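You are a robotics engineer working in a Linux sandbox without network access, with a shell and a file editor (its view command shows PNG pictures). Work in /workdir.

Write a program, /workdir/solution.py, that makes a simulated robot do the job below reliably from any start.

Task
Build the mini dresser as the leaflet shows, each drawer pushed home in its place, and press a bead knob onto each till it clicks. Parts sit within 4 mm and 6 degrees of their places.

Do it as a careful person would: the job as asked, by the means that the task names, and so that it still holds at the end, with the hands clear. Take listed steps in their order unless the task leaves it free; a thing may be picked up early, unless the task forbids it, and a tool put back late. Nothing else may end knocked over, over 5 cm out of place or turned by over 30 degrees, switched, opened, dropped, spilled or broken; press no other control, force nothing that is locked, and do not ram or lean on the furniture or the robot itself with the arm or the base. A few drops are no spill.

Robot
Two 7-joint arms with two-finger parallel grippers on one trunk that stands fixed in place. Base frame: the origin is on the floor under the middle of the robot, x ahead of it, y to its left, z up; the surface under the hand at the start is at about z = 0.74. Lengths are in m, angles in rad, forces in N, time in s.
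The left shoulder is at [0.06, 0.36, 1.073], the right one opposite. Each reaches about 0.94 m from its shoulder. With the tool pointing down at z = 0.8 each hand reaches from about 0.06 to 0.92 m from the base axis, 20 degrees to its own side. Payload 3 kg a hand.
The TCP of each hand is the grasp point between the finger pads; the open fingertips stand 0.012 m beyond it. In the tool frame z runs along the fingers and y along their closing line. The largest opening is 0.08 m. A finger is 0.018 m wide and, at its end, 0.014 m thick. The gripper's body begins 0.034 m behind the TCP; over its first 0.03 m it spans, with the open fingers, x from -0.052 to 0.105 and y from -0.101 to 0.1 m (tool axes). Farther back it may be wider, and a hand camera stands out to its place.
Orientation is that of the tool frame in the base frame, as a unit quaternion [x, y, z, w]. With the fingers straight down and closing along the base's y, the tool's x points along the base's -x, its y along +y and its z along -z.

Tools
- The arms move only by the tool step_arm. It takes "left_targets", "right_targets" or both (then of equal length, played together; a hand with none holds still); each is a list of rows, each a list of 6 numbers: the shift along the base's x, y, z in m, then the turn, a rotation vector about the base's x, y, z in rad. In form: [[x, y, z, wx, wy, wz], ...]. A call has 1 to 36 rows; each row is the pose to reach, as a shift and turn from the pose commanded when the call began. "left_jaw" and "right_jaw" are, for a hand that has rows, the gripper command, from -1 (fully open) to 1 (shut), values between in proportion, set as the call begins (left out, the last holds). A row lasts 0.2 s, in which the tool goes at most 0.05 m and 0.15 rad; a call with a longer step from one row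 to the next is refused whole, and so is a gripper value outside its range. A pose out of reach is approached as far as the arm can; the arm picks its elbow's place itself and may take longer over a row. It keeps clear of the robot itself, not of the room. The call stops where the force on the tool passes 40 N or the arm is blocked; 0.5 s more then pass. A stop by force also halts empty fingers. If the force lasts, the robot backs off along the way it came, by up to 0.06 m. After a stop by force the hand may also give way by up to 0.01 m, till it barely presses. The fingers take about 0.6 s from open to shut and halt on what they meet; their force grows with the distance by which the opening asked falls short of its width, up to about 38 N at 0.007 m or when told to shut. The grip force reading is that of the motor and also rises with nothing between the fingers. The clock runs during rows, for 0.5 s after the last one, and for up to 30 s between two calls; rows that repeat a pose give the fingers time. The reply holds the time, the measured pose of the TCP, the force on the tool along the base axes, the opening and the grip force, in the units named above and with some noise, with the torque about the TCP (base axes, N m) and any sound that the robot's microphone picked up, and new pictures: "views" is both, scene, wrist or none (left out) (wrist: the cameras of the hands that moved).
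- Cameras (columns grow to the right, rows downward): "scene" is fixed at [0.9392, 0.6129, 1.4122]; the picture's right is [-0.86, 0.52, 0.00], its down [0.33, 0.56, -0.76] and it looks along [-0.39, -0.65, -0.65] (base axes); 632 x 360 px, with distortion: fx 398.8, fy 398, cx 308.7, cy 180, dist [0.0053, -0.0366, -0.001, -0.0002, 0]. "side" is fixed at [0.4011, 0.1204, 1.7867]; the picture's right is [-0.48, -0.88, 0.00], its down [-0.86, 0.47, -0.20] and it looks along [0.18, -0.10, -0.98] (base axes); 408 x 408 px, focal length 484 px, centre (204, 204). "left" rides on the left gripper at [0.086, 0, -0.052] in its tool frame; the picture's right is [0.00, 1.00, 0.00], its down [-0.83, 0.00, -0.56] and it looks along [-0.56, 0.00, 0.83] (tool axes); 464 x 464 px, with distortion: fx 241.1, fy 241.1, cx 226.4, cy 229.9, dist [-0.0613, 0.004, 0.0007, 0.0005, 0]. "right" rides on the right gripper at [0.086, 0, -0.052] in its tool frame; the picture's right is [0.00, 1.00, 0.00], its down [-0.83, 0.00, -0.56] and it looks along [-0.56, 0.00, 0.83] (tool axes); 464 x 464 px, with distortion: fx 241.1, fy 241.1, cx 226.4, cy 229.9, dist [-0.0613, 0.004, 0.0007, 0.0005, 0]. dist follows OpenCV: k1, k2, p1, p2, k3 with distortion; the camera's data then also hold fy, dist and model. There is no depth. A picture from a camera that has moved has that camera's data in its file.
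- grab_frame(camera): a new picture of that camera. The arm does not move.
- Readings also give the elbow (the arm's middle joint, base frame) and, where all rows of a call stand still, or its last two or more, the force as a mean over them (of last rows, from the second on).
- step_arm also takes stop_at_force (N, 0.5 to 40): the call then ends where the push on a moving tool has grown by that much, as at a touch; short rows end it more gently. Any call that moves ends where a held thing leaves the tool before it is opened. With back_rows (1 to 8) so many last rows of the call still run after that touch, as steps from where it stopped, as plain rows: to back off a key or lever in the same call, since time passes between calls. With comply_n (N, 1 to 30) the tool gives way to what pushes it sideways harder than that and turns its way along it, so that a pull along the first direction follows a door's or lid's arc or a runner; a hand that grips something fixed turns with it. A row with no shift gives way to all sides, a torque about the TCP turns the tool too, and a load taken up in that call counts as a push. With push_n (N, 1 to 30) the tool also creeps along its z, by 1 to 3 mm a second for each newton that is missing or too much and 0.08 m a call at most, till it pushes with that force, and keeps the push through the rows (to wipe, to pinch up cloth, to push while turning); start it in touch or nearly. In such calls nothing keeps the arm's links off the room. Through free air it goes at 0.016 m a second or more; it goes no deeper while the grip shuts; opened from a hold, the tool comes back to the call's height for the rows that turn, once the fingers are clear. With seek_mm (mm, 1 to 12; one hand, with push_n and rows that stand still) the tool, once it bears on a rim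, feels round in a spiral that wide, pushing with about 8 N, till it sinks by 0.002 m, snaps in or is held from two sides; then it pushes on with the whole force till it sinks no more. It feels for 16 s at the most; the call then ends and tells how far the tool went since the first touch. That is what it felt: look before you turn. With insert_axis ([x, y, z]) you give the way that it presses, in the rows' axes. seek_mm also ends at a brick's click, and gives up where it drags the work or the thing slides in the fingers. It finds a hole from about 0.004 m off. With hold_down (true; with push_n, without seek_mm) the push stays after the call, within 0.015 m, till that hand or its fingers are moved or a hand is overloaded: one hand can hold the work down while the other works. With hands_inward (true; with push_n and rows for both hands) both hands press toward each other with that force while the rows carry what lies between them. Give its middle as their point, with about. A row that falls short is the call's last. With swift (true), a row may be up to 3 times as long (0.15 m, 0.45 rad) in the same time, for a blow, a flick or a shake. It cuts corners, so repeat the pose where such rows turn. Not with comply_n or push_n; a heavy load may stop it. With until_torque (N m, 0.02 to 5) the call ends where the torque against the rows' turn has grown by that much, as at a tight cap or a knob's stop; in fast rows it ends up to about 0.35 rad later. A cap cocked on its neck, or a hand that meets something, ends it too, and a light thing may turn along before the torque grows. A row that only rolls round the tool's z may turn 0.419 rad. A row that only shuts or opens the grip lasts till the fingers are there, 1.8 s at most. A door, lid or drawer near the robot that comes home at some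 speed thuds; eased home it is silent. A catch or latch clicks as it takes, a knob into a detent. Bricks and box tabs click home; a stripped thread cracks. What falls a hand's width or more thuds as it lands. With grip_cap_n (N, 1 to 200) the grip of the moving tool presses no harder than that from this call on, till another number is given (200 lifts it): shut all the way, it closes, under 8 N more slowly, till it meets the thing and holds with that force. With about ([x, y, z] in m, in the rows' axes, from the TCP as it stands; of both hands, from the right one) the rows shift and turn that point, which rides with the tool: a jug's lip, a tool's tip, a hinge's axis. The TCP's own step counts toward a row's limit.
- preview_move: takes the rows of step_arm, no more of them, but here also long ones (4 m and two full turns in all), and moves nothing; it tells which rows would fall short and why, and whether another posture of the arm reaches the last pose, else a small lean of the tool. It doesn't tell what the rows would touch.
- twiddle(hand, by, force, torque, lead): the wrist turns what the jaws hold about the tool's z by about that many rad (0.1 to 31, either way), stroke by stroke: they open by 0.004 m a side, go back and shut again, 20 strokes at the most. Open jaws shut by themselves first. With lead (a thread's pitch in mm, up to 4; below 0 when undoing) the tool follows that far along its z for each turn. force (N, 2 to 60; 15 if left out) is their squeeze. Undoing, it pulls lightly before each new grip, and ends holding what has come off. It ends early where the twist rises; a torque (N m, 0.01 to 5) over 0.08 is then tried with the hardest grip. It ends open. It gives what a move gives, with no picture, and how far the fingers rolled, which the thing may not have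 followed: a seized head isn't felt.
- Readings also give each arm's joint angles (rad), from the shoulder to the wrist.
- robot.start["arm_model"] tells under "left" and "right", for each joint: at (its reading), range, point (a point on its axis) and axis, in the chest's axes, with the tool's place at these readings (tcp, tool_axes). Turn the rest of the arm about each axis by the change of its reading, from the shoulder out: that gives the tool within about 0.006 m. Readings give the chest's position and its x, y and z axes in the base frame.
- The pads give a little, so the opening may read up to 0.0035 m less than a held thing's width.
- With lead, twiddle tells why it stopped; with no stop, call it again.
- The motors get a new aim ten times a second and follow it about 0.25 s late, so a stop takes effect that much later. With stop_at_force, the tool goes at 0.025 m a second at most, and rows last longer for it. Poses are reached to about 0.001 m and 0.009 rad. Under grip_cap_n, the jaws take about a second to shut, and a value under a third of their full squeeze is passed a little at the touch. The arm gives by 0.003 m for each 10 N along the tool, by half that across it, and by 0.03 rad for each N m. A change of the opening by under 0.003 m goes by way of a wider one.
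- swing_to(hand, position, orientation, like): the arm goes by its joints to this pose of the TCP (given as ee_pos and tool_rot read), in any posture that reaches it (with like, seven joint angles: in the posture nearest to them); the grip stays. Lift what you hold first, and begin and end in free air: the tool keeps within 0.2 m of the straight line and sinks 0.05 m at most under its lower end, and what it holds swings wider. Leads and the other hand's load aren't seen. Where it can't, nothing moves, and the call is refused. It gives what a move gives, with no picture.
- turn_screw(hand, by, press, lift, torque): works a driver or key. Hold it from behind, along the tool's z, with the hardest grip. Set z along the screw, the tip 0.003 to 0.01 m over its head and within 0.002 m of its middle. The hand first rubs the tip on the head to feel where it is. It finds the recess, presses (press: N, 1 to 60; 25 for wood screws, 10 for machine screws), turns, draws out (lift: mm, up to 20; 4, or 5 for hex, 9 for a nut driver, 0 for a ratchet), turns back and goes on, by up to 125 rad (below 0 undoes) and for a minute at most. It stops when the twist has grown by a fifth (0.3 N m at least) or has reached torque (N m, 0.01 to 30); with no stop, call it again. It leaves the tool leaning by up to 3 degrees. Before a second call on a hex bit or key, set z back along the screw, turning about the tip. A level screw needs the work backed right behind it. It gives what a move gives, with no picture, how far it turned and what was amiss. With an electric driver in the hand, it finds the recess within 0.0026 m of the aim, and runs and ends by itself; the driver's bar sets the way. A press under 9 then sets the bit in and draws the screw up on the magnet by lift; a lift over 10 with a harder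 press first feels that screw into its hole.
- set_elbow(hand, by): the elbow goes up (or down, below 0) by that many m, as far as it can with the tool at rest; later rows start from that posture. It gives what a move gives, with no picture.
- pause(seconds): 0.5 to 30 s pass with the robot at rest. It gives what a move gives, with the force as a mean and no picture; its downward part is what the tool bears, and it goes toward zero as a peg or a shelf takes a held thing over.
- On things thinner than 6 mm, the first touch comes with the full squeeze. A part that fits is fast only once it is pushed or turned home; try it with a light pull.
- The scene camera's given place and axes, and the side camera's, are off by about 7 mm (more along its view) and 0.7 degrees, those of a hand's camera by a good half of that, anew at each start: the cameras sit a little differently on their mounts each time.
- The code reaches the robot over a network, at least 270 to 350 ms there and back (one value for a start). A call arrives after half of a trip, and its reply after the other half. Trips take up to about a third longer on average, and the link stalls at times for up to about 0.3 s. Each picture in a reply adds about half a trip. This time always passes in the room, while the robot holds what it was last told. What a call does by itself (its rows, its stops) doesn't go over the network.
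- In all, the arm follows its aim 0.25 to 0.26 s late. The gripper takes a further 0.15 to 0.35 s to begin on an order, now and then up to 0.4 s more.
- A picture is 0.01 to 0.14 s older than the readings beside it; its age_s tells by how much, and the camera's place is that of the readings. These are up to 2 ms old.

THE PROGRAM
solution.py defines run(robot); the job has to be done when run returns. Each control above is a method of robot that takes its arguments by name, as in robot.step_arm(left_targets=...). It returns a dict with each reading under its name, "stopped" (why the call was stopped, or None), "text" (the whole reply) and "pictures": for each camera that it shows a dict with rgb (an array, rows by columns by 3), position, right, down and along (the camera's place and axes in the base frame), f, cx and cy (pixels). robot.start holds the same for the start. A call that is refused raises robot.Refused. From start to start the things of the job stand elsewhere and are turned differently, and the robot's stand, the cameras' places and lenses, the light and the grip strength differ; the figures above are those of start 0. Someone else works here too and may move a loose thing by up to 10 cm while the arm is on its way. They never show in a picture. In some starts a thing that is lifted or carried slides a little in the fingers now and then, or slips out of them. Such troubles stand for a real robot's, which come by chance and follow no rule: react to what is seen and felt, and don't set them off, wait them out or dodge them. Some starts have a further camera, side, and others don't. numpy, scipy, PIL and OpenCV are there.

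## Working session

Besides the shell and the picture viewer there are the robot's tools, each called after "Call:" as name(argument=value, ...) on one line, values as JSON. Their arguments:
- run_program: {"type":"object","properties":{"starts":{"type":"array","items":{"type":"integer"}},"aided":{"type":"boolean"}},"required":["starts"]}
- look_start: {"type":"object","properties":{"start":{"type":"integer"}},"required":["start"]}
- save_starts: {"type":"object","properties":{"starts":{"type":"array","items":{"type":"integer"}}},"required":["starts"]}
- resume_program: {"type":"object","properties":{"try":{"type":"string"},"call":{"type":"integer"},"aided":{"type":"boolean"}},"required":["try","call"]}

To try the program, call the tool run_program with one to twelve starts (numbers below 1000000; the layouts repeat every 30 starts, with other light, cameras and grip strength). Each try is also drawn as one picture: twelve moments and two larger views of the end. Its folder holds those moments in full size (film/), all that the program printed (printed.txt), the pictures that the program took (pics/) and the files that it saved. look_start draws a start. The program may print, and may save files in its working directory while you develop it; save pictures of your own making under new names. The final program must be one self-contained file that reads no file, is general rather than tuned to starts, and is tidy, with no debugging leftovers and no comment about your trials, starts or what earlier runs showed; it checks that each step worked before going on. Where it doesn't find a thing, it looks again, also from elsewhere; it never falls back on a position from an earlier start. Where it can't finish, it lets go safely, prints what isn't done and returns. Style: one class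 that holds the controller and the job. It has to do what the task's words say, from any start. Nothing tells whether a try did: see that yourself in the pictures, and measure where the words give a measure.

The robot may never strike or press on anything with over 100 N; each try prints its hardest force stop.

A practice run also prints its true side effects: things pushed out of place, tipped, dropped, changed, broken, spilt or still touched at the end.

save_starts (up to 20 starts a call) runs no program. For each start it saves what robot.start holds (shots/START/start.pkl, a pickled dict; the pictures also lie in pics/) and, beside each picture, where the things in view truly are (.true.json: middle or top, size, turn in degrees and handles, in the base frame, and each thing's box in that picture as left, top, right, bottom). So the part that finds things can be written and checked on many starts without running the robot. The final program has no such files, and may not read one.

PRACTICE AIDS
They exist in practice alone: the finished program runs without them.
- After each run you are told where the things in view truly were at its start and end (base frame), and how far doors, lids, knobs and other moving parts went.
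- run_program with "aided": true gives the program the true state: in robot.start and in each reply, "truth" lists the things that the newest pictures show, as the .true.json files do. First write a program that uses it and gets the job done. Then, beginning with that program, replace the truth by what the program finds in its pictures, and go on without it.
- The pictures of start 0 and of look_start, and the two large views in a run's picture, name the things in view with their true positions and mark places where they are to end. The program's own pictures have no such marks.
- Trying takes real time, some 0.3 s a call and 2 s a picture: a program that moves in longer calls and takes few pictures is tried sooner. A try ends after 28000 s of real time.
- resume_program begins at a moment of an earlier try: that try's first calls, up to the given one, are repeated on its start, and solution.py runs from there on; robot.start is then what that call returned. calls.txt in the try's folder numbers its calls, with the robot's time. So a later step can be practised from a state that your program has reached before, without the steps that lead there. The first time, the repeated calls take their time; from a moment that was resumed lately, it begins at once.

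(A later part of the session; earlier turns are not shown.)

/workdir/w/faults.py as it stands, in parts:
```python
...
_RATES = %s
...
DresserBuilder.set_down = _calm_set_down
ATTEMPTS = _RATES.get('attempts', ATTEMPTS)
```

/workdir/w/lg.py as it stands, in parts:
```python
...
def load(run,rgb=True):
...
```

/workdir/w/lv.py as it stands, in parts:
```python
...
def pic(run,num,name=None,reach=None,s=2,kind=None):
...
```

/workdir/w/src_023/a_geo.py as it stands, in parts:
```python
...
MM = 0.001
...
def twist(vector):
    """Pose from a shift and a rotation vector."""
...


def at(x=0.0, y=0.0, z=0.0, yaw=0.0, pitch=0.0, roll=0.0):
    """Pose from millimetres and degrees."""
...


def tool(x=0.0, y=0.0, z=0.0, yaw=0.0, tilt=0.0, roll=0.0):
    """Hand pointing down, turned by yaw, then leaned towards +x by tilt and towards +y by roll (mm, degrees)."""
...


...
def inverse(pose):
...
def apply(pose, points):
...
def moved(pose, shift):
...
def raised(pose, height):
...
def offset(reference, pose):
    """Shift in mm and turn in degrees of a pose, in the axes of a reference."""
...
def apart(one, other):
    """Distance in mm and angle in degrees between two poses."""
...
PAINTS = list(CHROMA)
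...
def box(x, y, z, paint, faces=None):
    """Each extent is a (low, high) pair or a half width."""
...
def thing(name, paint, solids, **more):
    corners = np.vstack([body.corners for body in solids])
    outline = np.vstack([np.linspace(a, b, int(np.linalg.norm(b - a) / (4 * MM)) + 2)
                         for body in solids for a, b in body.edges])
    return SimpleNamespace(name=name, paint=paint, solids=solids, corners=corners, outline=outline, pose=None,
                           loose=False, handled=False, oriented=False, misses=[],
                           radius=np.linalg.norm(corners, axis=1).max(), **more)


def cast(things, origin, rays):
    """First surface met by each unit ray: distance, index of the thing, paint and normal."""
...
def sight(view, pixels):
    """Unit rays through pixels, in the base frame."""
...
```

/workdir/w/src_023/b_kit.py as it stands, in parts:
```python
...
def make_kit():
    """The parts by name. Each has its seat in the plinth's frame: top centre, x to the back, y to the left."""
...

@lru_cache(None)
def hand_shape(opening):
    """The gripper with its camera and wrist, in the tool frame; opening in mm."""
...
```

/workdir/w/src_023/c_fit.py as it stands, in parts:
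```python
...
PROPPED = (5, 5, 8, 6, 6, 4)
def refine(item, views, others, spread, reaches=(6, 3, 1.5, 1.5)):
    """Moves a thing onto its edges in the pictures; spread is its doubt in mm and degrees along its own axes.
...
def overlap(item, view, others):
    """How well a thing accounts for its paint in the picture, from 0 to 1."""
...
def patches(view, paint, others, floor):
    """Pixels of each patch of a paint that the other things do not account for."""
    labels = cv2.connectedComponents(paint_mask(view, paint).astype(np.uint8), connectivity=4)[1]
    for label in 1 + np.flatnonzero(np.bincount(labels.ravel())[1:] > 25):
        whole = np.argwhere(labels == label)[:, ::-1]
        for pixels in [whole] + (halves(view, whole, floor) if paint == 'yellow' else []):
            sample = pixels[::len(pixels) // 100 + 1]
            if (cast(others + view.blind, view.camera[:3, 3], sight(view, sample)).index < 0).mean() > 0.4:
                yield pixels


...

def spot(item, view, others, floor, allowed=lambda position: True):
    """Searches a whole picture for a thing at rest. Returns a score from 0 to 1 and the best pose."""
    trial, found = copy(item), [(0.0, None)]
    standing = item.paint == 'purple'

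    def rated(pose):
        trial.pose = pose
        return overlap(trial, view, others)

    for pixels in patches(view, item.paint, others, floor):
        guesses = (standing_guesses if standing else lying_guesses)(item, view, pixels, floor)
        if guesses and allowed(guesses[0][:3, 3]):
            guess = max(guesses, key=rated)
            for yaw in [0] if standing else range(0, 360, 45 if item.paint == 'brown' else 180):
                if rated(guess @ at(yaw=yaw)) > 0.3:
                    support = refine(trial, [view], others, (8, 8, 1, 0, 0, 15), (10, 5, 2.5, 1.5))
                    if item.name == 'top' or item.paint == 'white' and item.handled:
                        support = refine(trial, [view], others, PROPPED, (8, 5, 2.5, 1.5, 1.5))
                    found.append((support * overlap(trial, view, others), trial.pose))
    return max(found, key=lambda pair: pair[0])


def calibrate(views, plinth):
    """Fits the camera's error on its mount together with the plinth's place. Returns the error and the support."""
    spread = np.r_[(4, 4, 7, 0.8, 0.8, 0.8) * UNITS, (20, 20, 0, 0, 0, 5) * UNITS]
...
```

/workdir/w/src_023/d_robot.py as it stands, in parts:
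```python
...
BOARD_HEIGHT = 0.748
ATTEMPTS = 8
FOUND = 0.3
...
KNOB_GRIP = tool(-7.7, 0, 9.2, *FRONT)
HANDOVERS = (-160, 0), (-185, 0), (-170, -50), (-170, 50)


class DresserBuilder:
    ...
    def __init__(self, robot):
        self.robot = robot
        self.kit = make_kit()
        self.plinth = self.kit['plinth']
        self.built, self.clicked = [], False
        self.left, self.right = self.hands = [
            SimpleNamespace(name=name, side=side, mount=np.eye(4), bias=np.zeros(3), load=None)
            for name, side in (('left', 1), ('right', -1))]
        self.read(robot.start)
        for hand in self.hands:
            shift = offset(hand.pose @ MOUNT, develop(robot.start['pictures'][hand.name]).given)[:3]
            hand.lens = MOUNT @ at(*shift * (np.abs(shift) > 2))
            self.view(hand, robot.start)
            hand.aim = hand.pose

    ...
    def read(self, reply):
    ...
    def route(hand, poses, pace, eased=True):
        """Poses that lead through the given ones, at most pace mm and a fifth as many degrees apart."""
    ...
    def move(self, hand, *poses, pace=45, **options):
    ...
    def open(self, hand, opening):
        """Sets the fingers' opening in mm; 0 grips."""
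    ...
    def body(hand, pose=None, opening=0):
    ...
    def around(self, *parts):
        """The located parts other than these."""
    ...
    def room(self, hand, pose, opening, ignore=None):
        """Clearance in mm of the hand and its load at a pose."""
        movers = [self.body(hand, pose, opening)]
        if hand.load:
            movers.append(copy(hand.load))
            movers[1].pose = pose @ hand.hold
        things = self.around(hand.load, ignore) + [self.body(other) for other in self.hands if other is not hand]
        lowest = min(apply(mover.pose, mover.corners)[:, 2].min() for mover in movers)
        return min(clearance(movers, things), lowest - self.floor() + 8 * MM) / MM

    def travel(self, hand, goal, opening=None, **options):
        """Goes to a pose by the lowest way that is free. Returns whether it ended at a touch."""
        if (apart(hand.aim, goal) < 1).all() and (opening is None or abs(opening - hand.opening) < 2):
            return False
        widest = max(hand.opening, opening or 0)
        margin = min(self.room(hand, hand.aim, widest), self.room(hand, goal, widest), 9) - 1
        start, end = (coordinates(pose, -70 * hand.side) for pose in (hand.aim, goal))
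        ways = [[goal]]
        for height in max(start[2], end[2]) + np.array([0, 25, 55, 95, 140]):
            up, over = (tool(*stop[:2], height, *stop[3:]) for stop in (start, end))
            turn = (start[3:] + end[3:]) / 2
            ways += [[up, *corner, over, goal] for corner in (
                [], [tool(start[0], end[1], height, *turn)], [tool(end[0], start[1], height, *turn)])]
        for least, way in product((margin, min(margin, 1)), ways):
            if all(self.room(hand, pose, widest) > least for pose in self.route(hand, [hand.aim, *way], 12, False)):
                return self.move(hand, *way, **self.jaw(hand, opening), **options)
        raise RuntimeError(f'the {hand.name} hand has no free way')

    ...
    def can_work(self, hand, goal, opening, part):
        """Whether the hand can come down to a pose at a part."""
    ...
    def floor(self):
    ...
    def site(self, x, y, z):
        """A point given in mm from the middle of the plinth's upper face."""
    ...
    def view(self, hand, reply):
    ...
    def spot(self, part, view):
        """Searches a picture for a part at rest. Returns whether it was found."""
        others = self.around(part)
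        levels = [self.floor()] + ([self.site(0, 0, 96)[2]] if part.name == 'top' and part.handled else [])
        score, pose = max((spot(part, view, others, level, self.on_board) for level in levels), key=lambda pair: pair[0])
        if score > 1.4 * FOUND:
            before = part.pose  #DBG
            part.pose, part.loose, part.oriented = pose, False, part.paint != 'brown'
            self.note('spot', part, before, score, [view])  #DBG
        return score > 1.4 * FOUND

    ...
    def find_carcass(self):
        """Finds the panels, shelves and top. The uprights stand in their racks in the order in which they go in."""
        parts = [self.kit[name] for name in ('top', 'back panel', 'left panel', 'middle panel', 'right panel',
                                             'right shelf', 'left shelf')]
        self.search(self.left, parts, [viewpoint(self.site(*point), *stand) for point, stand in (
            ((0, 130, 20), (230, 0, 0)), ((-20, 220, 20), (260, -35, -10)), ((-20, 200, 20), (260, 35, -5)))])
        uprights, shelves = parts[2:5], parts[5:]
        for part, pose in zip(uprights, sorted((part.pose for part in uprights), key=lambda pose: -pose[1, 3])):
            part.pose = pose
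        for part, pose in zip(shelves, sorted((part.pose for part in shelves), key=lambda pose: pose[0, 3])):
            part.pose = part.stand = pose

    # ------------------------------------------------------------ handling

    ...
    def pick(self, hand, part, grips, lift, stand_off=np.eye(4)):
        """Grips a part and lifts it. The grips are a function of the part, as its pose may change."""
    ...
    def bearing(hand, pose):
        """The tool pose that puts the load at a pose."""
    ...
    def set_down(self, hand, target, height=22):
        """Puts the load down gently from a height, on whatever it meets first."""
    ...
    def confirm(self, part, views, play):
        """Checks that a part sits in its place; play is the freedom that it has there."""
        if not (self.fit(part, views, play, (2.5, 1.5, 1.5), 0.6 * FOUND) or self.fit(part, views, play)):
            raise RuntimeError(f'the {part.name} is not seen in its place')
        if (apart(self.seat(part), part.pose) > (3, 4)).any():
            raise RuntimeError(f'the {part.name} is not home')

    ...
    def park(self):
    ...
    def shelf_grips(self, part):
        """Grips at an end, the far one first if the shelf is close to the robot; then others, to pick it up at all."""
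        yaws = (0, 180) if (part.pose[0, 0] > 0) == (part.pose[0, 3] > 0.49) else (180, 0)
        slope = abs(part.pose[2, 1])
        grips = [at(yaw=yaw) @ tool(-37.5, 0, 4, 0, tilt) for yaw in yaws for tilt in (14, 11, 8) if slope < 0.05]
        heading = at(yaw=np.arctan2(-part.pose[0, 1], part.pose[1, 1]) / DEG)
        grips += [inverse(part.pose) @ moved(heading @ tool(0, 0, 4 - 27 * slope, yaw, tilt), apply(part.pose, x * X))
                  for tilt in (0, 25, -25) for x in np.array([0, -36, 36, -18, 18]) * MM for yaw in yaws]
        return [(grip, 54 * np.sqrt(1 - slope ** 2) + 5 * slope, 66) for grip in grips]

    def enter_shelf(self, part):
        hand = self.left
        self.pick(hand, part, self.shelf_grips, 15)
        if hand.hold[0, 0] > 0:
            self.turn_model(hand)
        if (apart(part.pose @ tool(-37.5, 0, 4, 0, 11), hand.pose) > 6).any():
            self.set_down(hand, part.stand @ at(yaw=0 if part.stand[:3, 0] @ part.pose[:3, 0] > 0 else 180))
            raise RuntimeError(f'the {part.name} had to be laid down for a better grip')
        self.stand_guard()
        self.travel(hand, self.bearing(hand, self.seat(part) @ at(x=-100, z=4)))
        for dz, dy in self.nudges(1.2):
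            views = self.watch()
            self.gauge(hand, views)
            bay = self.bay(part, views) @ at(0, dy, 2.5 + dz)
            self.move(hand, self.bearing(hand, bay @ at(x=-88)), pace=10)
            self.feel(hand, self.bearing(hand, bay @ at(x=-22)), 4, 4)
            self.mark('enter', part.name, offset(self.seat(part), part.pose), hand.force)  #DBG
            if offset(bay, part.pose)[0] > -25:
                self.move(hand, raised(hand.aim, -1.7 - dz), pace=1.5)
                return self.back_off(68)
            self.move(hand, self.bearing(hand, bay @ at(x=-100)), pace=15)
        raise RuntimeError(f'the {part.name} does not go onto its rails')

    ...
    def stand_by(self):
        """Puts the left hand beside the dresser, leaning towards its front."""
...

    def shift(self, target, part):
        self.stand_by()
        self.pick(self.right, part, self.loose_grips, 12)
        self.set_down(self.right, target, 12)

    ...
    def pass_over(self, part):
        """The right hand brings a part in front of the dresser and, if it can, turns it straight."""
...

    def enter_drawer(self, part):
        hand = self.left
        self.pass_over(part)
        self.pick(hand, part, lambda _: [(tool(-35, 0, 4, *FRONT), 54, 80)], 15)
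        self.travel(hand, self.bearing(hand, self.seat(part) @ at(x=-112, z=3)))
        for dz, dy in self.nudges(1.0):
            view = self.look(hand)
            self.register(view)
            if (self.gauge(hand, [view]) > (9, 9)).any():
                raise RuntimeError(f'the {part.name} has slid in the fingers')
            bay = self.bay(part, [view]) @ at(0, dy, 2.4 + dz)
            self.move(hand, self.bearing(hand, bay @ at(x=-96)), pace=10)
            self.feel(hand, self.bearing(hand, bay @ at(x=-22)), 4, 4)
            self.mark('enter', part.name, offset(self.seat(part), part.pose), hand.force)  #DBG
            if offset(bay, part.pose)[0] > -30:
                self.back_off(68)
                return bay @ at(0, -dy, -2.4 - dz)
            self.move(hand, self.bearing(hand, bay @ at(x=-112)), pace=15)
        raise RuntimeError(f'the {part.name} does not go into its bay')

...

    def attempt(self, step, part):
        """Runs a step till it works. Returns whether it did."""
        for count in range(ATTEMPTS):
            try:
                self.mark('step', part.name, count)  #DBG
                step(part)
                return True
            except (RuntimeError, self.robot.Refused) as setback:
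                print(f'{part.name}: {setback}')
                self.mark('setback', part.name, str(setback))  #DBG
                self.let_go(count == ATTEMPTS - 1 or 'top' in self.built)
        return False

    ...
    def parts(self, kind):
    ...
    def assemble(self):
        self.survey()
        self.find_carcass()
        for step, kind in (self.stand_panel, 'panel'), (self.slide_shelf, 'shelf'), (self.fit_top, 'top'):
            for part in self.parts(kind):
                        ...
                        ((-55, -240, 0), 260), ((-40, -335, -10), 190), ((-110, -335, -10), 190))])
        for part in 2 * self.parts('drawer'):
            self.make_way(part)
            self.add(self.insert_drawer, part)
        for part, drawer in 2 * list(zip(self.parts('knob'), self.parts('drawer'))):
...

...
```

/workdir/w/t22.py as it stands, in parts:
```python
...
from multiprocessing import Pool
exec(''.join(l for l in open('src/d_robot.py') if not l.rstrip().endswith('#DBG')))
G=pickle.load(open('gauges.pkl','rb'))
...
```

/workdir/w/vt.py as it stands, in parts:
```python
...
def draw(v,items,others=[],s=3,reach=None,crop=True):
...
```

```bash
cd /workdir/w; python - <<'E'
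import re
def sub(f,a,b):
    s=open(f).read(); assert s.count(a)==1,(s.count(a),a); open(f,'w').write(s.replace(a,b))
D='src/d_robot.py'
sub(D,"ATTEMPTS = 8","ATTEMPTS = 12")
sub(D,"HANDOVERS = (-160, 0), (-185, 0), (-170, -50), (-170, 50)\n","HANDOVERS = (-160, 0), (-185, 0), (-170, -50), (-170, 50)\nLAY_BYS = (-160, 140), (-175, 125)\n")
sub(D,"self.built, self.clicked = [], False","self.built, self.racks, self.clicked = [], [], False")
sub(D,"""        things = self.around(hand.load, ignore) + [self.body(other) for other in self.hands if other is not hand]
""","""        things = self.around(hand.load, ignore) + self.racks + [self.body(self.right if hand is self.left else self.left)]
""")
sub(D,"""        margin = min(self.room(hand, hand.aim, widest), self.room(hand, goal, widest), 9) - 1
""","""        first, last = self.room(hand, hand.aim, widest), self.room(hand, goal, widest)
""")
sub(D,"""        for least, way in product((margin, min(margin, 1)), ways):
            if all(self.room(hand, pose, widest) > least for pose in self.route(hand, [hand.aim, *way], 12, False)):
""","""        for wanted, way in product((min(last, 9), min(first, last, 2)), ways):
            if all(self.room(hand, pose, widest) + 1 > min(wanted, first + apart(hand.aim, pose)[0] / 4)
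                   for pose in self.route(hand, [hand.aim, *way], 12, False)):
""")
sub(D,"""            part.pose = part.stand = pose
""","""            part.pose = part.stand = pose
        self.racks = [rack_under(part) for part in parts[1:]]
""")
sub('src/b_kit.py',"""@lru_cache(None)
def hand_shape""","""def rack_under(part):
    \"\"\"The frame in which a panel stands, or the two bars on which a shelf lies.\"\"\"
    rack = thing('rack', 'wood', [box(part.corners[:, 0].max() / MM + 7, 10, (-57, -45), 'wood')]
                 if part.paint == 'purple' else [box((x - 4, x + 4), 20, (-11.5, -2.5), 'wood') for x in (-25, 25)])
    rack.pose = part.pose
    return rack


@lru_cache(None)
def hand_shape""")
sub(D,"""        levels = [self.floor()] + ([self.site(0, 0, 96)[2]] if part.name == 'top' and part.handled else [])
        score, pose = max((spot(part, view, others, level, self.on_board) for level in levels), key=lambda pair: pair[0])
""","""        levels = {'yellow': (0, 114), 'white': (0, 12)}.get(part.paint, [0]) if part.handled else [0]
        score, pose = max((spot(part, view, others, self.floor() + level * MM, self.on_board) for level in levels),
                          key=lambda pair: pair[0])
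""")
sub(D,"""        grips = [at(yaw=yaw) @ tool(-37.5, 0, 4, 0, tilt) for yaw in yaws for tilt in (14, 11, 8) if slope < 0.05]
""","""        grips = [at(yaw=yaw) @ tool(-37.5, 0, 4, 0, tilt) for yaw in yaws for tilt in (14, 11, 8)]
        grips = [grip for grip in grips if slope < 0.05 and (part.pose @ grip)[2, 3] > self.floor() + 12 * MM]
""")
sub(D,"np.array([0, -36, 36, -18, 18])","np.array([0, -16, 16, -30, 30])")
sub(D,"""            self.set_down(hand, part.stand @ at(yaw=0 if part.stand[:3, 0] @ part.pose[:3, 0] > 0 else 180))
""","""            x, y, _ = apply(inverse(self.plinth.pose) @ part.pose, part.corners).T / MM
            clear = moved(hand.aim, -max(x.max() + 58, 0) * (np.abs(y).min() < 70) * MM * self.plinth.pose[:3, 0])
            self.move(hand, clear, raised(clear, 30), pace=12)
            self.set_down(hand, part.stand @ at(yaw=0 if part.stand[:3, 0] @ part.pose[:3, 0] > 0 else 180))
""")
s=open(D).read()
a=s.index("    def shift(self, target, part):"); b=s.index("    def enter_drawer(self, part):")
s=s[:a]+'''    def pass_over(self, part, places=HANDOVERS):
        """The right hand brings a part to one of the places in front of the dresser and, if it can, turns it straight."""
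        hand = self.right
        self.stand_by()
        self.pick(hand, part, self.loose_grips, 14, at(x=30 if part.paint == 'brown' else 0))
        for yaw in 0, 90, -90, 180:
            spots = [self.plinth.pose @ at(x, y, part.rest - self.plinth.rest, yaw) for x, y in places]
            for spot in sorted(spots, key=lambda spot: -min(self.room(hand, self.bearing(hand, spot), 80), 15)):
                if self.can_work(hand, self.bearing(hand, spot), hand.clear, part):
                    self.set_down(hand, spot)
                    return self.park()
        raise RuntimeError(f'there is no free place for the {part.name}')

    def make_way(self):
        """Puts an upper drawer aside if it stands in the lower ones' way, so that none is carried over another."""
        for part in self.parts('drawer')[2:]:
            x, y = offset(self.plinth.pose, part.pose)[:2]
            if x < -60 and y > -200:
                self.attempt(partial(self.pass_over, places=LAY_BYS), part, 2)

'''+s[b:]
open(D,'w').write(s)
sub(D,"""        for part in 2 * self.parts('drawer'):
            self.make_way(part)
""","""        self.make_way()
        for part in 2 * self.parts('drawer'):
""")
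sub(D,"""    def attempt(self, step, part):""","""    def attempt(self, step, part, tries=ATTEMPTS):""")
sub(D,"for count in range(ATTEMPTS):","for count in range(tries):")
sub(D,"count == ATTEMPTS - 1","count == tries - 1")
sub(D,"""            raise RuntimeError(f'the {part.name} is not seen in its place')""","""            part.loose, part.doubted = part.doubted, True
            raise RuntimeError(f'the {part.name} is not seen in its place')""")
sub('src/a_geo.py',"loose=False, handled=False, oriented=False, misses=[],","stand=None, loose=False, handled=False, doubted=False, oriented=False, misses=[],")
sub('faults.py',"ATTEMPTS = _RATES.get('attempts', ATTEMPTS)","DresserBuilder.attempt.__defaults__ = (_RATES.get('attempts', ATTEMPTS),)")
E
python build.py; sed -n 80,200p fast.py; nproc
```

```text
1404 lines
            else:
                G=np.array(list(product((-6,0,6),np.arange(-s.w0/2,s.w0/2,.25),(0,4,8,11)))); ys=G[:,1]
                for p in list(s.K.values())[1:]:
                    pts=apply(inverse(p.pose)@s.P[h],G*MM); ins=np.any([((pts@b.planes[:,:3].T+b.planes[:,3])<0).all(1) for b in p.solids],0)
                    if ins.any() and ('drawer' not in p.name or apart(p.pose,s.o@at(z=18)@p.seat)[0]>20): s.w[h]=min(np.ptp(ys[ins]),17) if 'knob' in p.name else np.ptp(ys[ins]); s.held[h]=(p,inverse(s.P[h])@p.pose)
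        if 'stop_at_force' in k and s.step=='survey':
            R=R[:1].copy(); R[0,:3]=[0,0,0.778-s.P[h][2,3]]; text='changed by as much as was asked'
        s.follow(h,R,True)
        if os.environ.get('T') and re.search(os.environ['T'],h[0]+' '+s.step): print('     ',s.step,h[0],len(R),coordinates(inverse(s.o@at(z=18))@s.P[h],-70 if h=='left' else 70).round().astype(int),s.q[h],'elb',arm.fk(h,s.q[h])[2][3])
        if h in s.held:
            p,H=s.held[h]; p.pose=s.P[h]@H
            if 'knob' in p.name and h=='left' and -54<offset(s.o,p.pose)[0]: text='heard: snap'
        return s.reply(text)
def refine(item,views,*a,**k):
    T=m.K[item.name].pose
    if 'shelf' in item.name and apart(T,item.pose)[1]>90: T=m.K[item.name].pose=T@at(yaw=180)
    item.pose=T; return 1.0
def overlap(*a,**k): return 1.0
def spot(item,*a,**k): return 1.0,m.K[item.name].pose
def calibrate(views,plinth): return np.eye(4),1.0
def shade(view,pose,points):
    p=np.array(points)
    if abs(p[0,0])>30: return 10 if p[0,0]>0 else 100
    return 10 if p[0,0]>0 and np.abs(p[:,1]).max()<2 else 100
def mark(self,*a):
    if a[0]=='step': m.step=a[1]
DresserBuilder.mark=mark; DresserBuilder.note=lambda *a:None
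EXTRA=eval(os.environ.get('EXTRA','{}'))
for i in (map(int,sys.argv[1:]) if sys.argv[1:] else range(len(LAY))):
    m=Mock(*LAY[i]); print('==',i,LAY[i]); B=DresserBuilder(m); B.run(); print('  calls',m.calls,'rows',m.rows,'pics',m.pics,'swings',getattr(m,'swings',0))
    for k,v in sorted(m.worst.items()): print('   %s %.3f'%(k,v[0]),*v[1:])
2
```

```bash
cd /workdir/w; export OMP_NUM_THREADS=1; (python fast.py 0 2 3 5 8 13 21 > f1.txt 2>&1 &  python fast.py 6 7 11 22 26 30 31 > f2.txt 2>&1; wait); cat f1.txt f2.txt | cut -c1-130 | grep -v "sing\|limit j[1357]"
```

```text
== 0 ((685, -5), (-175, -28, -176))
orange drawer: there is no free place for the orange drawer
orange drawer: there is no free place for the orange drawer
The dresser is built.
  calls 462 rows 2356 pics 84 swings 0
== 2 ((535, 45), (-197, 80, 87))
orange drawer: the right hand has no free way
orange drawer: the right hand has no free way
The dresser is built.
  calls 464 rows 2420 pics 84 swings 0
   arms 0.164 orange drawer [-160  140   84  -90    0   14]
   l limit j4 0.000 left shelf [-141  308   55    0   14    0]
   l q3 -1.446 top [-197   80   73   -3    0    0]
   r q3 -1.262 blue knob [ -26 -312  148    0   -5    0]
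   wall 0.028 blue knob [ -40 -300  190    0    0    0]
== 3 ((735, 45), (-163, 25, -27))
orange drawer: there is no free place for the orange drawer
orange drawer: there is no free place for the orange drawer
The dresser is built.
  calls 461 rows 2338 pics 84 swings 0
== 5 ((535, 95), (-150, 164, 87))
orange drawer: the right hand has no free way
orange drawer: the right hand has no free way
The dresser is built.
  calls 464 rows 2419 pics 84 swings 0
   arms 0.164 orange drawer [-160  140   84  -90    0   14]
   l jump -0.532 top [-150  164   53   -3    0    0]
   l limit j4 0.000 left shelf [-141  279   55    0   14    0]
   l q3 -1.669 top [-150  164   73   -3    0    0]
   r limit j2 0.147 blue knob [-158  -52   19    0  -14    0]
   r q3 -2.390 orange knob [ -31 -335   -3    0  -14    0]
   wall -0.235 blue knob [-158 -335   19    0  -14    0]
== 8 ((735, 95), (-151, 93, -87))
orange drawer: there is no free place for the orange drawer
orange drawer: there is no free place for the orange drawer
The dresser is built.
  calls 462 rows 2326 pics 84 swings 0
   r stretch 0.754 survey [-66  66 141 -46  10 -10]
   wall 0.049 survey [-285 -375  304   28    0    0]
== 13 ((585, -55), (-163, 190, -90))
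The dresser is built.
  calls 454 rows 2368 pics 83 swings 0
   arms 0.154 orange drawer [-160  140   72  -90    0   10]
== 21 ((735, -55), (-184, 206, -103))
orange drawer: there is no free place for the orange drawer
orange drawer: there is no free place for the orange drawer
The dresser is built.
  calls 462 rows 2333 pics 84 swings 0
   l stretch 0.778 back panel [ 42  28  98 -90   0 -10]
== 6 ((635, 95), (-211, 167, 91))
The dresser is built.
  calls 452 rows 2313 pics 83 swings 0
   arms 0.160 orange drawer [-175  125   72  -90    0    6]
   l jump -0.865 blue knob [ -87  257  181 -180   40    0]
   l q3 -1.230 top [-211  167   73    1    0    0]
   r q3 -1.235 blue knob [ -93 -300  190    0    0    0]
   wall 0.049 survey [-185 -375  304   28    0    0]
== 7 ((535, 95), (-163, 200, 75))
orange drawer: the right hand has no free way
orange drawer: the right hand has no free way
The dresser is built.
  calls 464 rows 2423 pics 84 swings 0
   arms 0.164 orange drawer [-160  140   84  -90    0   14]
   l limit j4 0.000 left shelf [-141  279   55    0   14    0]
   l q3 -1.862 top [-163  200   73  -15    0    0]
   r limit j2 0.147 blue knob [-158  -52   19    0  -14    0]
   r q3 -2.390 orange knob [ -31 -335   -3    0  -14    0]
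   wall -0.235 blue knob [-158 -335   19    0  -14    0]
== 11 ((735, 95), (-190, 134, 78))
orange drawer: there is no free place for the orange drawer
orange drawer: there is no free place for the orange drawer
The dresser is built.
  calls 462 rows 2333 pics 84 swings 0
   r stretch 0.754 survey [-66  66 141 -46  10 -10]
   wall 0.049 survey [-285 -375  304   28    0    0]
== 22 ((535, 45), (-124, -29, -94))
orange drawer: the right hand has no free way
orange drawer: the right hand has no free way
The dresser is built.
  calls 464 rows 2417 pics 84 swings 0
   arms 0.164 orange drawer [-160  140   84  -90    0   14]
   l limit j4 0.000 left shelf [-141  308   55    0   14    0]
   r q3 -1.262 blue knob [ -26 -312  148    0   -5    0]
   wall 0.028 blue knob [ -40 -300  190    0    0    0]
== 26 ((585, -55), (-172, 124, 12))
The dresser is built.
  calls 453 rows 2370 pics 83 swings 0
   arms 0.154 orange drawer [-160  140   72  -90    0   10]
   l q3 -1.199 top [-145   25  148  -90    0  -38]
== 30 ((535, -55), (-190, 30, 10))
orange drawer: the right hand has no free way
orange drawer: the right hand has no free way
The dresser is built.
  calls 463 rows 2422 pics 84 swings 0
   arms 0.164 orange drawer [-160  140   84  -90    0   14]
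   l limit j4 0.034 left shelf [-141  335   55    0   14    0]
   l q3 -1.415 top [-145   25  148  -90    0  -38]
   r limit j4 0.139 pink drawer [-160 -245   72  -45   -7    7]
== 31 ((735, -55), (-140, -20, 100))
orange drawer: there is no free place for the orange drawer
orange drawer: there is no free place for the orange drawer
The dresser is built.
  calls 462 rows 2332 pics 84 swings 0
   l stretch 0.778 back panel [ 42  28  98 -90   0 -10]
```

```bash
cd /workdir/w; python t17.py 10 2>&1 | awk '/picks/{r=$1; if (substr(r,1,3)+0<=20) n++} /slide|DROP/{ if (substr(r,1,3)+0<=20) print r, $0} END{print n}' | cut -c1-170
```

```text
013_start60      slide left panel [ -3.   -0.  -11.5  -0.1   2.1   0.1] pick4 
013_start60      DROP teal drawer right #214 pick10: before [-0.2  1.  15.9] after [-169.9  155.1   16.7] dt 1.3..5.9 
016_start109      DROP top left #159 pick7: before [-0.4  0.3 29.6] after [  89.1 -172.2  214.7] dt 1.6..4.6 
016_start111      DROP top left #152 pick7: before [0. 0. 0.] after [ 0.3  0.2 29. ] dt 0.0..2.7 
016_start95      slide right panel [ -4.3   1.6 -14.2   1.5   0.3  -0.1] pick2 
016_start95      slide pink drawer [ -7.6  -0.2 -19.8   0.2   0.4   0.2] pick9
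017_start139      DROP top left #196 pick7: before [  17.7 -164.5   67.4] after [ 135.3 -187.4  166.2] dt 4.5..12.0 thud
017_start141      DROP left shelf left #154 pick6: before [ 0.5 -0.7 14.6] after [-109.9    1.1   56.5] dt 1.2..3.7 
017_start142      slide blue drawer [ -3.    0.  -14.3  -0.2   1.4   0.9] pick18
018_start153      DROP right panel left #68 pick2: before [ 1.7 -0.1 44.4] after [ -44.7 -119.4   48. ] dt 2.0..4.6 
018_start156      slide middle panel [ -4.7   0.1 -14.3  -0.3   5.9  -0. ] pick3 
018_start156      DROP left shelf left #186 pick6: before [-0.6  0.4 15.5] after [ 0.2  1.4 16.1] dt 1.3..2.7 
018_start157      slide teal drawer [ -5.1   0.6 -18.2   0.3   2.8   1.5] pick12
018_start163      DROP right shelf left #137 pick5: before [-0.1  0.1 14.6] after [-6.1 -0.2 57.5] dt 1.2..3.6  
018_start163      slide left shelf [ 11.7   0.  -10.6  -0.6   5.7  -1.2] pick7 
018_start163      slide left shelf [  1.4   0.5 -10.2  -0.2  10.2  -0.6] pick7 
018_start163      DROP top left #212 pick8: before [ 0.   0.8 25.6] after [  17.3 -159.1   65.9] dt 1.6..4.3  
018_start163      slide top [ 0.8  1.  -5.5 -0.4 -1.1 -0. ] pick9 
018_start163      slide pink drawer [ -7.1  -2.3 -17.5   0.3   5.2  -2.5] pick11
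019_start153      slide left panel [ -5.5   0.6 -14.5   0.5  10.2  -0. ] pick4
019_start60      slide back panel [ 2.7  0.  -8.   0.1 -5.9 -0. ] pick1
020_start214      slide middle panel [  3.6   0.1 -17.7  -0.4   6.3  -0. ] pick3 
020_start214      DROP top left #220 pick7: before [27.  45.6 67.9] after [ 34.6  44.6 141.2] dt 4.7..11.2  
020_start214      DROP teal drawer right #330 pick12: before [ 0.5  0.1 13.5] after [-168.1  155.    22.5] dt 1.2..6.6 thud
020_start215      DROP top left #211 pick7: before [-0.4  0.2 24.8] after [ 0.3  0.  24.7] dt 1.7..2.9  
020_start215      DROP teal drawer right #309 pick12: before [ 0.  -0.3 13.5] after [-127.4   -0.4   77.7] dt 1.2..5.1 
020_start217      slide right panel [-1.2  0.5 -7.6  0.5  1.3 -0. ] pick2 
020_start217      slide right shelf [  1.5   0.1 -10.5  -0.1   9.8  -0.2] pick5 
020_start217      DROP teal drawer right #286 pick11: before [ 0.1  0.  13.8] after [-168.4  154.1   23.7] dt 1.3..7.0 
020_start218      slide back panel [  7.5  -0.4 -11.8   0.3 -10.4   0. ] pick1 
020_start218      slide back panel [ 10.2  -0.3 -16.1   0.3  -7.9   0. ] pick1
020_start219      DROP right shelf left #128 pick5: before [-0.2 -0.4 14.3] after [-62.8   0.7  56.6] dt 1.2..6.3 
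67
```

```bash
cd /workdir/w; python - <<'E'
def sub(f,a,b):
    s=open(f).read(); assert s.count(a)==1,(s.count(a),a); open(f,'w').write(s.replace(a,b))
D='src/d_robot.py'
old=open('src_023/d_robot.py').read(); s=open(D).read()
blk=old[old.index("    def shift(self, target, part):"):old.index("    def enter_drawer(self, part):")]
s=s[:s.index("    def pass_over(self, part, places")]+blk+s[s.index("    def enter_drawer(self, part):"):]
open(D,'w').write(s)
sub(D,"LAY_BYS = (-160, 140), (-175, 125)\n","")
sub(D,"""        self.make_way()
        for part in 2 * self.parts('drawer'):
""","""        for part in 2 * self.parts('drawer'):
            self.make_way(part)
""")
sub(D,"""    def attempt(self, step, part, tries=ATTEMPTS):""","""    def attempt(self, step, part):""")
sub(D,"for count in range(tries):","for count in range(ATTEMPTS):")
sub(D,"count == tries - 1","count == ATTEMPTS - 1")
sub('faults.py',"DresserBuilder.attempt.__defaults__ = (_RATES.get('attempts', ATTEMPTS),)","ATTEMPTS = _RATES.get('attempts', ATTEMPTS)")
E
python build.py; export OMP_NUM_THREADS=1; (python fast.py 0 2 3 5 8 13 21 > f1.txt 2>&1 &  python fast.py 6 7 11 22 26 30 31 > f2.txt 2>&1; wait); cat f1.txt f2.txt | cut -c1-130 | grep -v "sing\|limit j[1357]\|is built"
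```

```text
1410 lines
== 0 ((685, -5), (-175, -28, -176))
  calls 451 rows 2287 pics 83 swings 0
== 2 ((535, 45), (-197, 80, 87))
  calls 453 rows 2311 pics 83 swings 0
   l limit j4 0.000 left shelf [-141  308   55    0   14    0]
   l q3 -1.446 top [-197   80   73   -3    0    0]
== 3 ((735, 45), (-163, 25, -27))
  calls 450 rows 2269 pics 83 swings 0
== 5 ((535, 95), (-150, 164, 87))
  calls 453 rows 2311 pics 83 swings 0
   l jump -0.532 top [-150  164   53   -3    0    0]
   l limit j4 0.000 left shelf [-141  279   55    0   14    0]
   l q3 -1.669 top [-150  164   73   -3    0    0]
   wall 0.049 survey [ -85 -375  304   28    0    0]
== 8 ((735, 95), (-151, 93, -87))
  calls 451 rows 2257 pics 83 swings 0
   r stretch 0.754 survey [-66  66 141 -46  10 -10]
   wall 0.049 survey [-285 -375  304   28    0    0]
== 13 ((585, -55), (-163, 190, -90))
  calls 453 rows 2302 pics 83 swings 0
== 21 ((735, -55), (-184, 206, -103))
  calls 451 rows 2264 pics 83 swings 0
   l stretch 0.778 back panel [ 42  28  98 -90   0 -10]
== 6 ((635, 95), (-211, 167, 91))
  calls 451 rows 2254 pics 83 swings 0
   l jump -0.867 blue knob [ -87  257  181 -180   40    0]
   l q3 -1.230 top [-211  167   73    1    0    0]
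   wall 0.049 survey [-185 -375  304   28    0    0]
== 7 ((535, 95), (-163, 200, 75))
  calls 453 rows 2315 pics 83 swings 0
   l limit j4 0.000 left shelf [-141  279   55    0   14    0]
   l q3 -1.862 top [-163  200   73  -15    0    0]
   wall 0.049 survey [ -85 -375  304   28    0    0]
== 11 ((735, 95), (-190, 134, 78))
  calls 451 rows 2264 pics 83 swings 0
   r stretch 0.754 survey [-66  66 141 -46  10 -10]
   wall 0.049 survey [-285 -375  304   28    0    0]
== 22 ((535, 45), (-124, -29, -94))
  calls 453 rows 2308 pics 83 swings 0
   l limit j4 0.000 left shelf [-141  308   55    0   14    0]
== 26 ((585, -55), (-172, 124, 12))
  calls 452 rows 2304 pics 83 swings 0
   l q3 -1.199 top [-145   25  148  -90    0  -38]
== 30 ((535, -55), (-190, 30, 10))
  calls 452 rows 2314 pics 83 swings 0
   l limit j4 0.034 left shelf [-141  335   55    0   14    0]
   l q3 -1.415 top [-145   25  148  -90    0  -38]
   r limit j4 0.148 pink knob [-181 -335   70    0  -14    0]
== 31 ((735, -55), (-140, -20, 100))
  calls 451 rows 2263 pics 83 swings 0
   l stretch 0.778 back panel [ 42  28  98 -90   0 -10]
```

```bash
cd /workdir/w; head -12 vt.py; cat > t25.py <<'E'
# offline search for a fallen part in the views after a given setback
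from lv import *
import time
run,name,pat=sys.argv[1:4]
L=load(run,False); views=[]; state=None; cur=[]; others=None
for e in L:
    if e[0]!='mark': continue
    a=e[2]
    if a[0] in('fit','spot'): others=a[6]
    if a[0]=='step': cur=[]
    if a[0]=='view': cur.append(a[1])
    if a[0]=='setback' and a[1]==name and pat in a[2]: break
K=make_kit()
for k,p in others.items(): K[k].pose=p
P=K['plinth'].pose; it=K[name]; it.handled=True; oth=[k for k in K.values() if k.pose is not None and k is not it]
ims=[]
for n in cur:
    V,_,_=pic(run,n); out=[]
    for lv_ in eval(sys.argv[4]):
        sc,pose=spot(it,V,oth,P[2,3]+(lv_-18)*MM); out.append((sc,pose))
        print(n,lv_,'%.2f'%sc,offset(P,pose) if pose is not None else '')
    it.pose=max(out,key=lambda o:o[0])[1]
    ims.append((draw(V,[it],oth,s=1) if it.pose is not None else V.raw)[::-1,::-1,::-1])
cv2.imwrite('a.png',np.vstack([np.hstack((ims+[0*ims[0]]*6)[i:i+3]) for i in (0,3)]))
E
python t25.py 023_start213 "right shelf" "could not" "(0,12)"; cp a.png b.png; python t25.py 023_start216 "left shelf" "could not" "(0,12)"
```

```text
from lg import *
for _f in('a_geo','b_kit','c_fit'): exec(compile(open('/workdir/w/src/%s.py'%_f).read(),_f,'exec'))
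def views(run):
    L=load(run); out=[]; tag='start'; O=None; last=None
    for e in L:
        if e[0]=='mark':
            if e[2][0]=='tag': tag=e[2][1]
            if e[2][0]=='O': O=e[2][1]
            continue
        if 'time_s' in e[2]: last=e[2]
        for c,p in (e[2].get('pictures') or {}).items():
            v=develop(p); v.hand=c; v.tag=tag; v.truth=e[2].get('truth'); v.raw=p['rgb']; v.last=last; v.file=p['file']; out.append(v)
42 0 0.14 [398.6 -302.3 -6.5 -0.6 -0.3 -0.1]
42 12 0.00 
43 0 0.00 
43 12 0.00 
44 0 0.00 
44 12 0.00 
45 0 0.00 
45 12 0.00 
46 0 0.00 
46 12 0.00 
47 0 0.00 
47 12 0.00 
63 0 0.00 
63 12 0.00 
64 0 0.00 
64 12 0.00 
65 0 0.41 [-42.3 22.6 -5.8 -1.7 -5.0 -2.8]
65 12 0.47 [-58.8 16.0 8.2 4.7 15.4 140.3]
66 0 0.00 
66 12 0.00 
67 0 0.00 
67 12 0.00 
68 0 0.00 
68 12 0.00 
```

View /workdir/w/a.png

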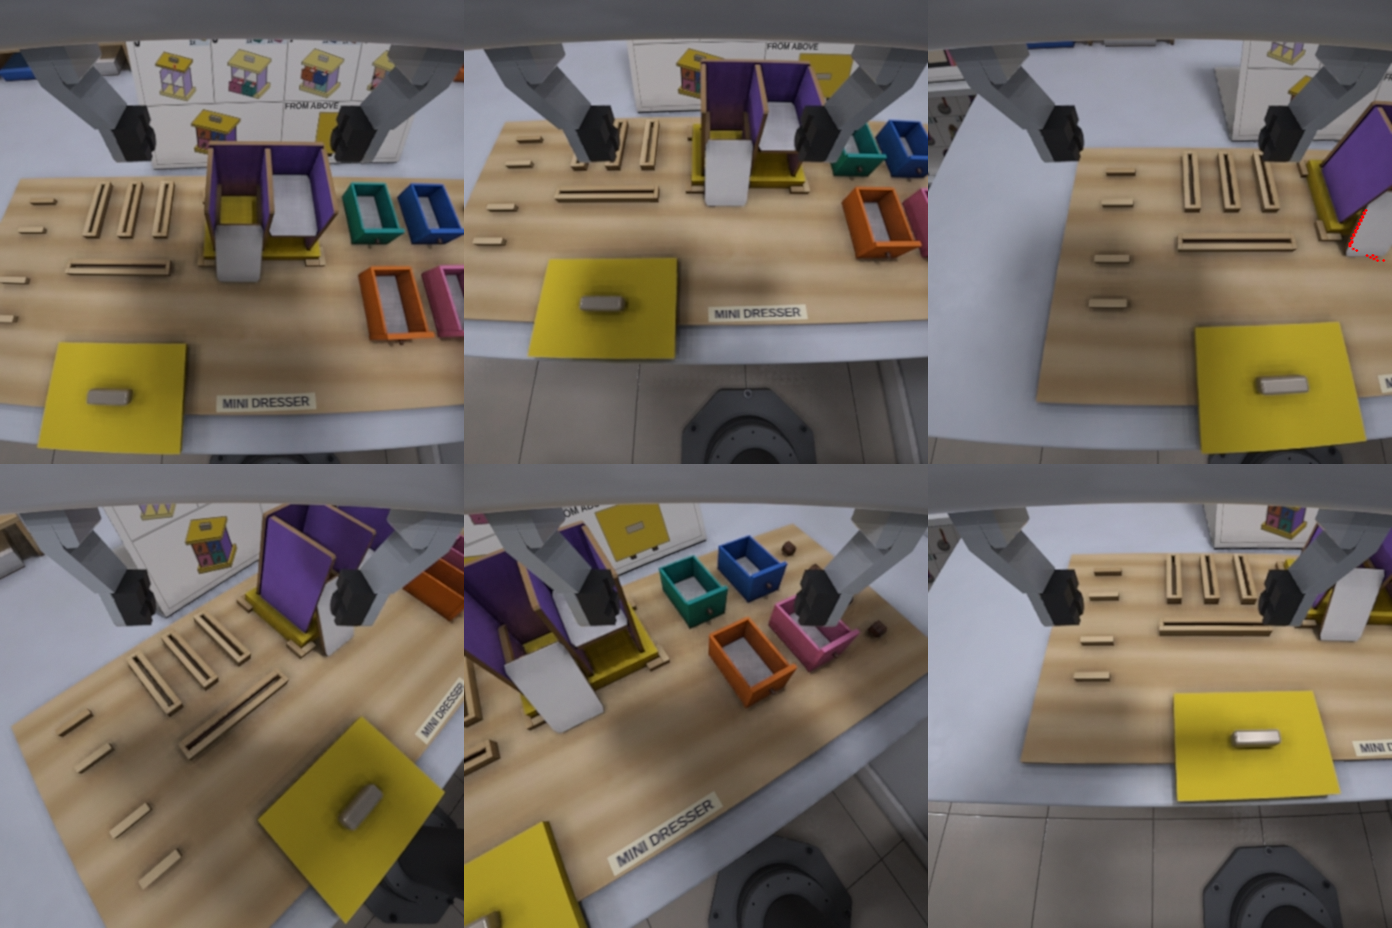

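View /workdir/w/b.png

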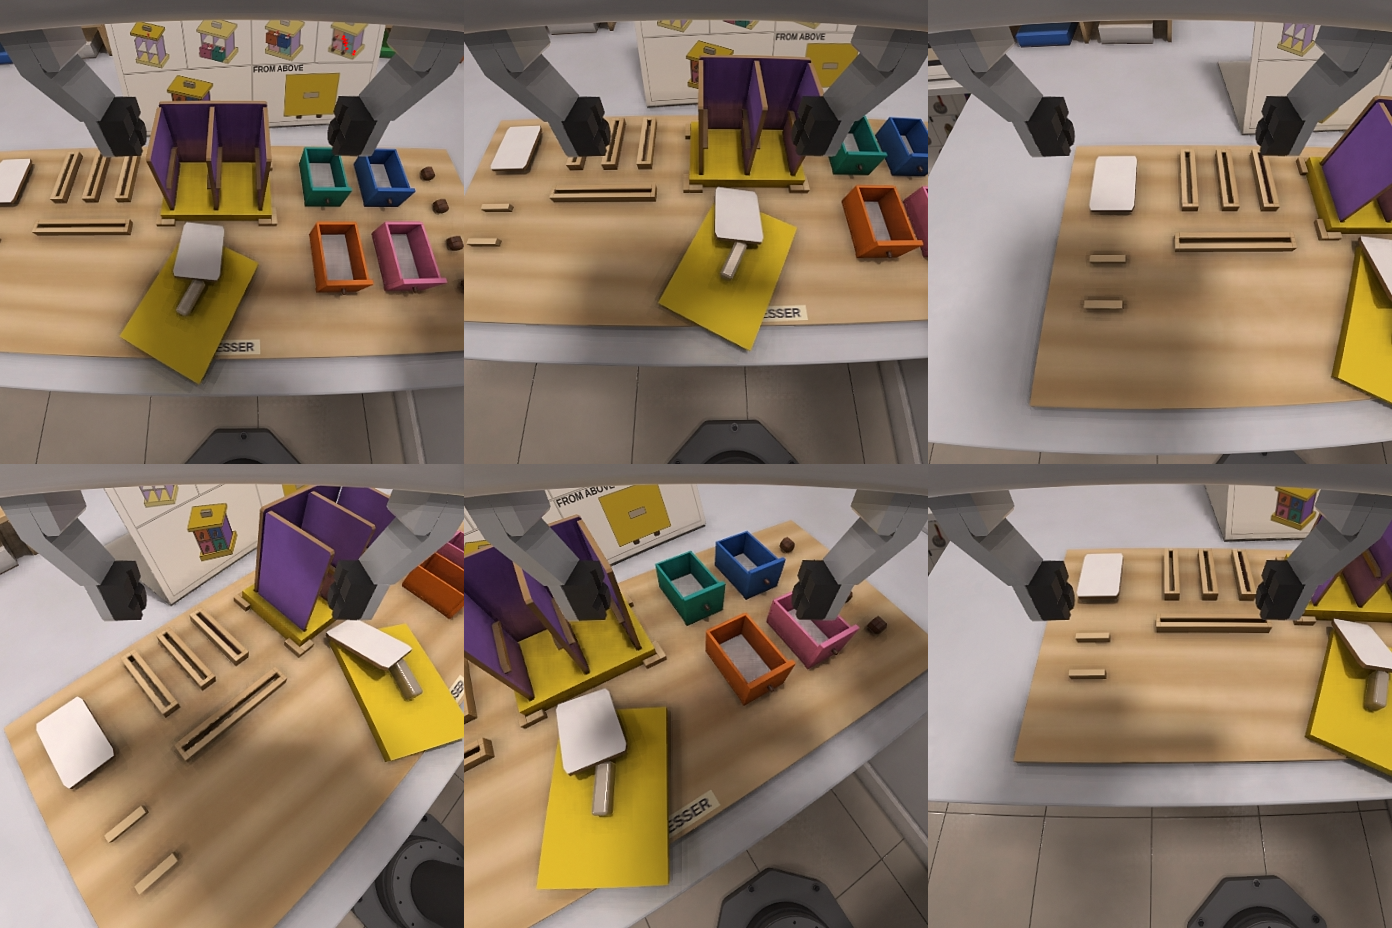

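```bash
cd /workdir/w; python - <<'E'
def sub(f,a,b):
    s=open(f).read(); assert s.count(a)==1,(s.count(a),a); open(f,'w').write(s.replace(a,b))
C='src/c_fit.py'
sub(C,"""            sample = pixels[::len(pixels) // 100 + 1]
            if (cast(others + view.blind, view.camera[:3, 3], sight(view, sample)).index < 0).mean() > 0.4:
                yield pixels
""","""            hit = cast(others + view.blind, view.camera[:3, 3], sight(view, pixels[::len(pixels) // 100 + 1]))
            on_yellow = (hit.paint == PAINTS.index('yellow')) & (paint == 'white')
            if ((hit.index < 0) | on_yellow).mean() > 0.4:
                yield pixels
""")
sub(C,'''def spot(item, view, others, floor, allowed''','''def propped_guesses(item, view, pixels):
    """Poses of a flat rectangular part, at any slope, whose corners lie on those of a patch."""
    rays = sight(view, cv2.convexHull(pixels)) @ view.camera[:3, :3]
    hull = cv2.approxPolyDP((rays[:, :2] / rays[:, 2:]).astype(np.float32), 0.005, True)[:, 0]
    if len(hull) < 4:
        return []
    starts = np.c_[hull, np.ones(len(hull))]
    ends = np.roll(starts, -1, 0)
    sides = np.cross(starts, ends)[np.sort(np.linalg.norm(ends - starts, axis=1).argsort()[-4:])]
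    corners = np.cross(sides, np.roll(sides, 1, 0))
    face = item.solids[0].corners.max(0) * [(1, 1, 1), (1, -1, 1), (-1, -1, 1), (-1, 1, 1)]
    guesses = []
    for turn in 0, 1:
        flat = np.roll(corners[:, :2] / (corners[:, 2:] + 1e-12), turn, 0)
        _, turns, shifts, _ = cv2.solvePnPGeneric(face, flat, np.eye(3), None, flags=cv2.SOLVEPNP_IPPE)
        guesses += [view.camera @ twist(np.r_[shift, turn].ravel()) for turn, shift in zip(turns, shifts)]
    return [pose for pose in guesses if pose[2, 2] > 0.4]


def spot(item, view, others, floor, allowed''')
sub(C,"""                    found.append((support * overlap(trial, view, others), trial.pose))
""","""                    found.append((support * overlap(trial, view, others), trial.pose))
        for guess in propped_guesses(item, view, pixels) if item.handled and item.paint in ('yellow', 'white') else ():
            if allowed(guess[:3, 3]) and 0 < guess[2, 3] - floor < 0.13 and rated(guess) > 0.5:
                support = refine(trial, [view], others, PROPPED, (8, 5, 2.5, 1.5, 1.5))
                found.append((0.9 * support * overlap(trial, view, others), trial.pose))
""")
E
python t25.py 023_start213 "right shelf" "could not" "(0,12)"; cp a.png b.png; python t25.py 023_start216 "left shelf" "could not" "(0,12)";python t25.py 023_start212 "top" "could not" "(0,)"
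```

```text
42 0 0.69 [-101.7 16.2 2.5 11.2 -7.5 175.4]
42 12 0.72 [-102.6 16.0 4.2 14.0 -4.1 175.6]
43 0 0.84 [-103.1 16.2 -0.5 21.6 -9.3 175.1]
43 12 0.86 [-103.8 16.4 0.7 6.4 14.3 -3.5]
44 0 0.00 
44 12 0.00 
45 0 0.00 
45 12 0.00 
46 0 0.94 [-104.4 16.4 1.9 7.5 14.8 -3.4]
46 12 0.74 [-103.6 16.1 2.9 5.5 12.0 -4.2]
47 0 0.58 [-99.5 2.3 -10.6 -3.0 10.1 -163.3]
47 12 0.31 [-105.8 9.9 4.6 4.2 -0.0 -151.6]
63 0 0.49 [-43.3 30.0 -1.1 -9.5 1.2 178.4]
63 12 0.52 [-45.0 30.1 6.6 -11.7 1.2 178.2]
64 0 0.59 [-43.6 24.8 -7.7 -2.0 6.8 168.1]
64 12 0.75 [-50.0 31.1 13.0 -35.9 2.0 175.8]
65 0 0.41 [-42.3 22.6 -5.8 -1.7 -5.0 -2.8]
65 12 0.47 [-58.8 16.0 8.2 4.7 15.4 140.3]
66 0 0.00 
66 12 0.00 
67 0 0.43 [-41.2 41.1 -10.2 3.3 -1.3 17.7]
67 12 0.34 [-34.5 34.6 6.5 8.0 12.6 -172.3]
68 0 0.00 
68 12 0.00 
68 0 0.33 [557.4 370.4 -16.9 -0.5 -8.6 -23.5]
69 0 0.11 [-81.0 14.5 -14.0 -0.8 2.0 -101.4]
70 0 0.00 
71 0 0.09 [-117.2 -37.0 -11.9 2.3 9.5 14.0]
72 0 0.33 [-89.8 35.2 -17.0 -0.3 -6.8 -22.9]
73 0 0.00 
```

```bash
cd /workdir/w; cat > t26.py <<'E'
exec(open('t25.py').read().split('ims=[]')[0])
ims=[]
for n in cur:
    V,_,_=pic(run,n); im=V.raw[...,::-1].copy()
    for px in patches(V,it.paint,oth,P[2,3]-0.018):
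        if not 400<len(px)<20000: continue
        im[px[:,1],px[:,0],0]=255; im[px[:,1],px[:,0],1]//=2
        for g in propped_guesses(it,V,px):
            it.pose=g; o=overlap(it,V,oth)
            if o>0.3:
                su=refine(it,[V],oth,PROPPED,(8,5,2.5,1.5,1.5))
                print(n,len(px),offset(P,g)[:3],g[2,:3]*57,'%.2f'%o,'->',offset(P,it.pose)[:3],it.pose[2,:3]*57,'%.2f %.2f'%(su,overlap(it,V,oth)))
    ims.append(im[::-1,::-1])
cv2.imwrite('a.png',np.vstack([np.hstack((ims+[0*ims[0]]*6)[i:i+3]) for i in (0,3)]))
E
python t26.py 023_start213 "right shelf" "could not";python t26.py 023_start212 "top" "could not"; python t26.py 023_start216 "left shelf" "could not"
```

```text
42 2340 [-127.7 1.7 60.7] [22.8 28.0 44.1] 0.61 -> [-130.1 -5.0 66.6] [25.2 10.6 50.0] 0.42 0.57
42 453 [173.8 -240.6 -201.6] [26.3 42.2 27.8] 0.58 -> [159.7 -250.6 -203.0] [24.3 41.8 30.1] 0.24 0.43
43 2196 [-120.6 26.3 28.7] [-33.4 34.4 30.9] 0.77 -> [-116.9 19.3 21.0] [-39.0 19.8 36.5] 0.58 0.92
64 2913 [-116.5 47.1 95.7] [-31.0 24.9 40.8] 0.50 -> [-116.1 56.7 95.3] [-22.6 35.2 38.8] 0.48 0.48
```

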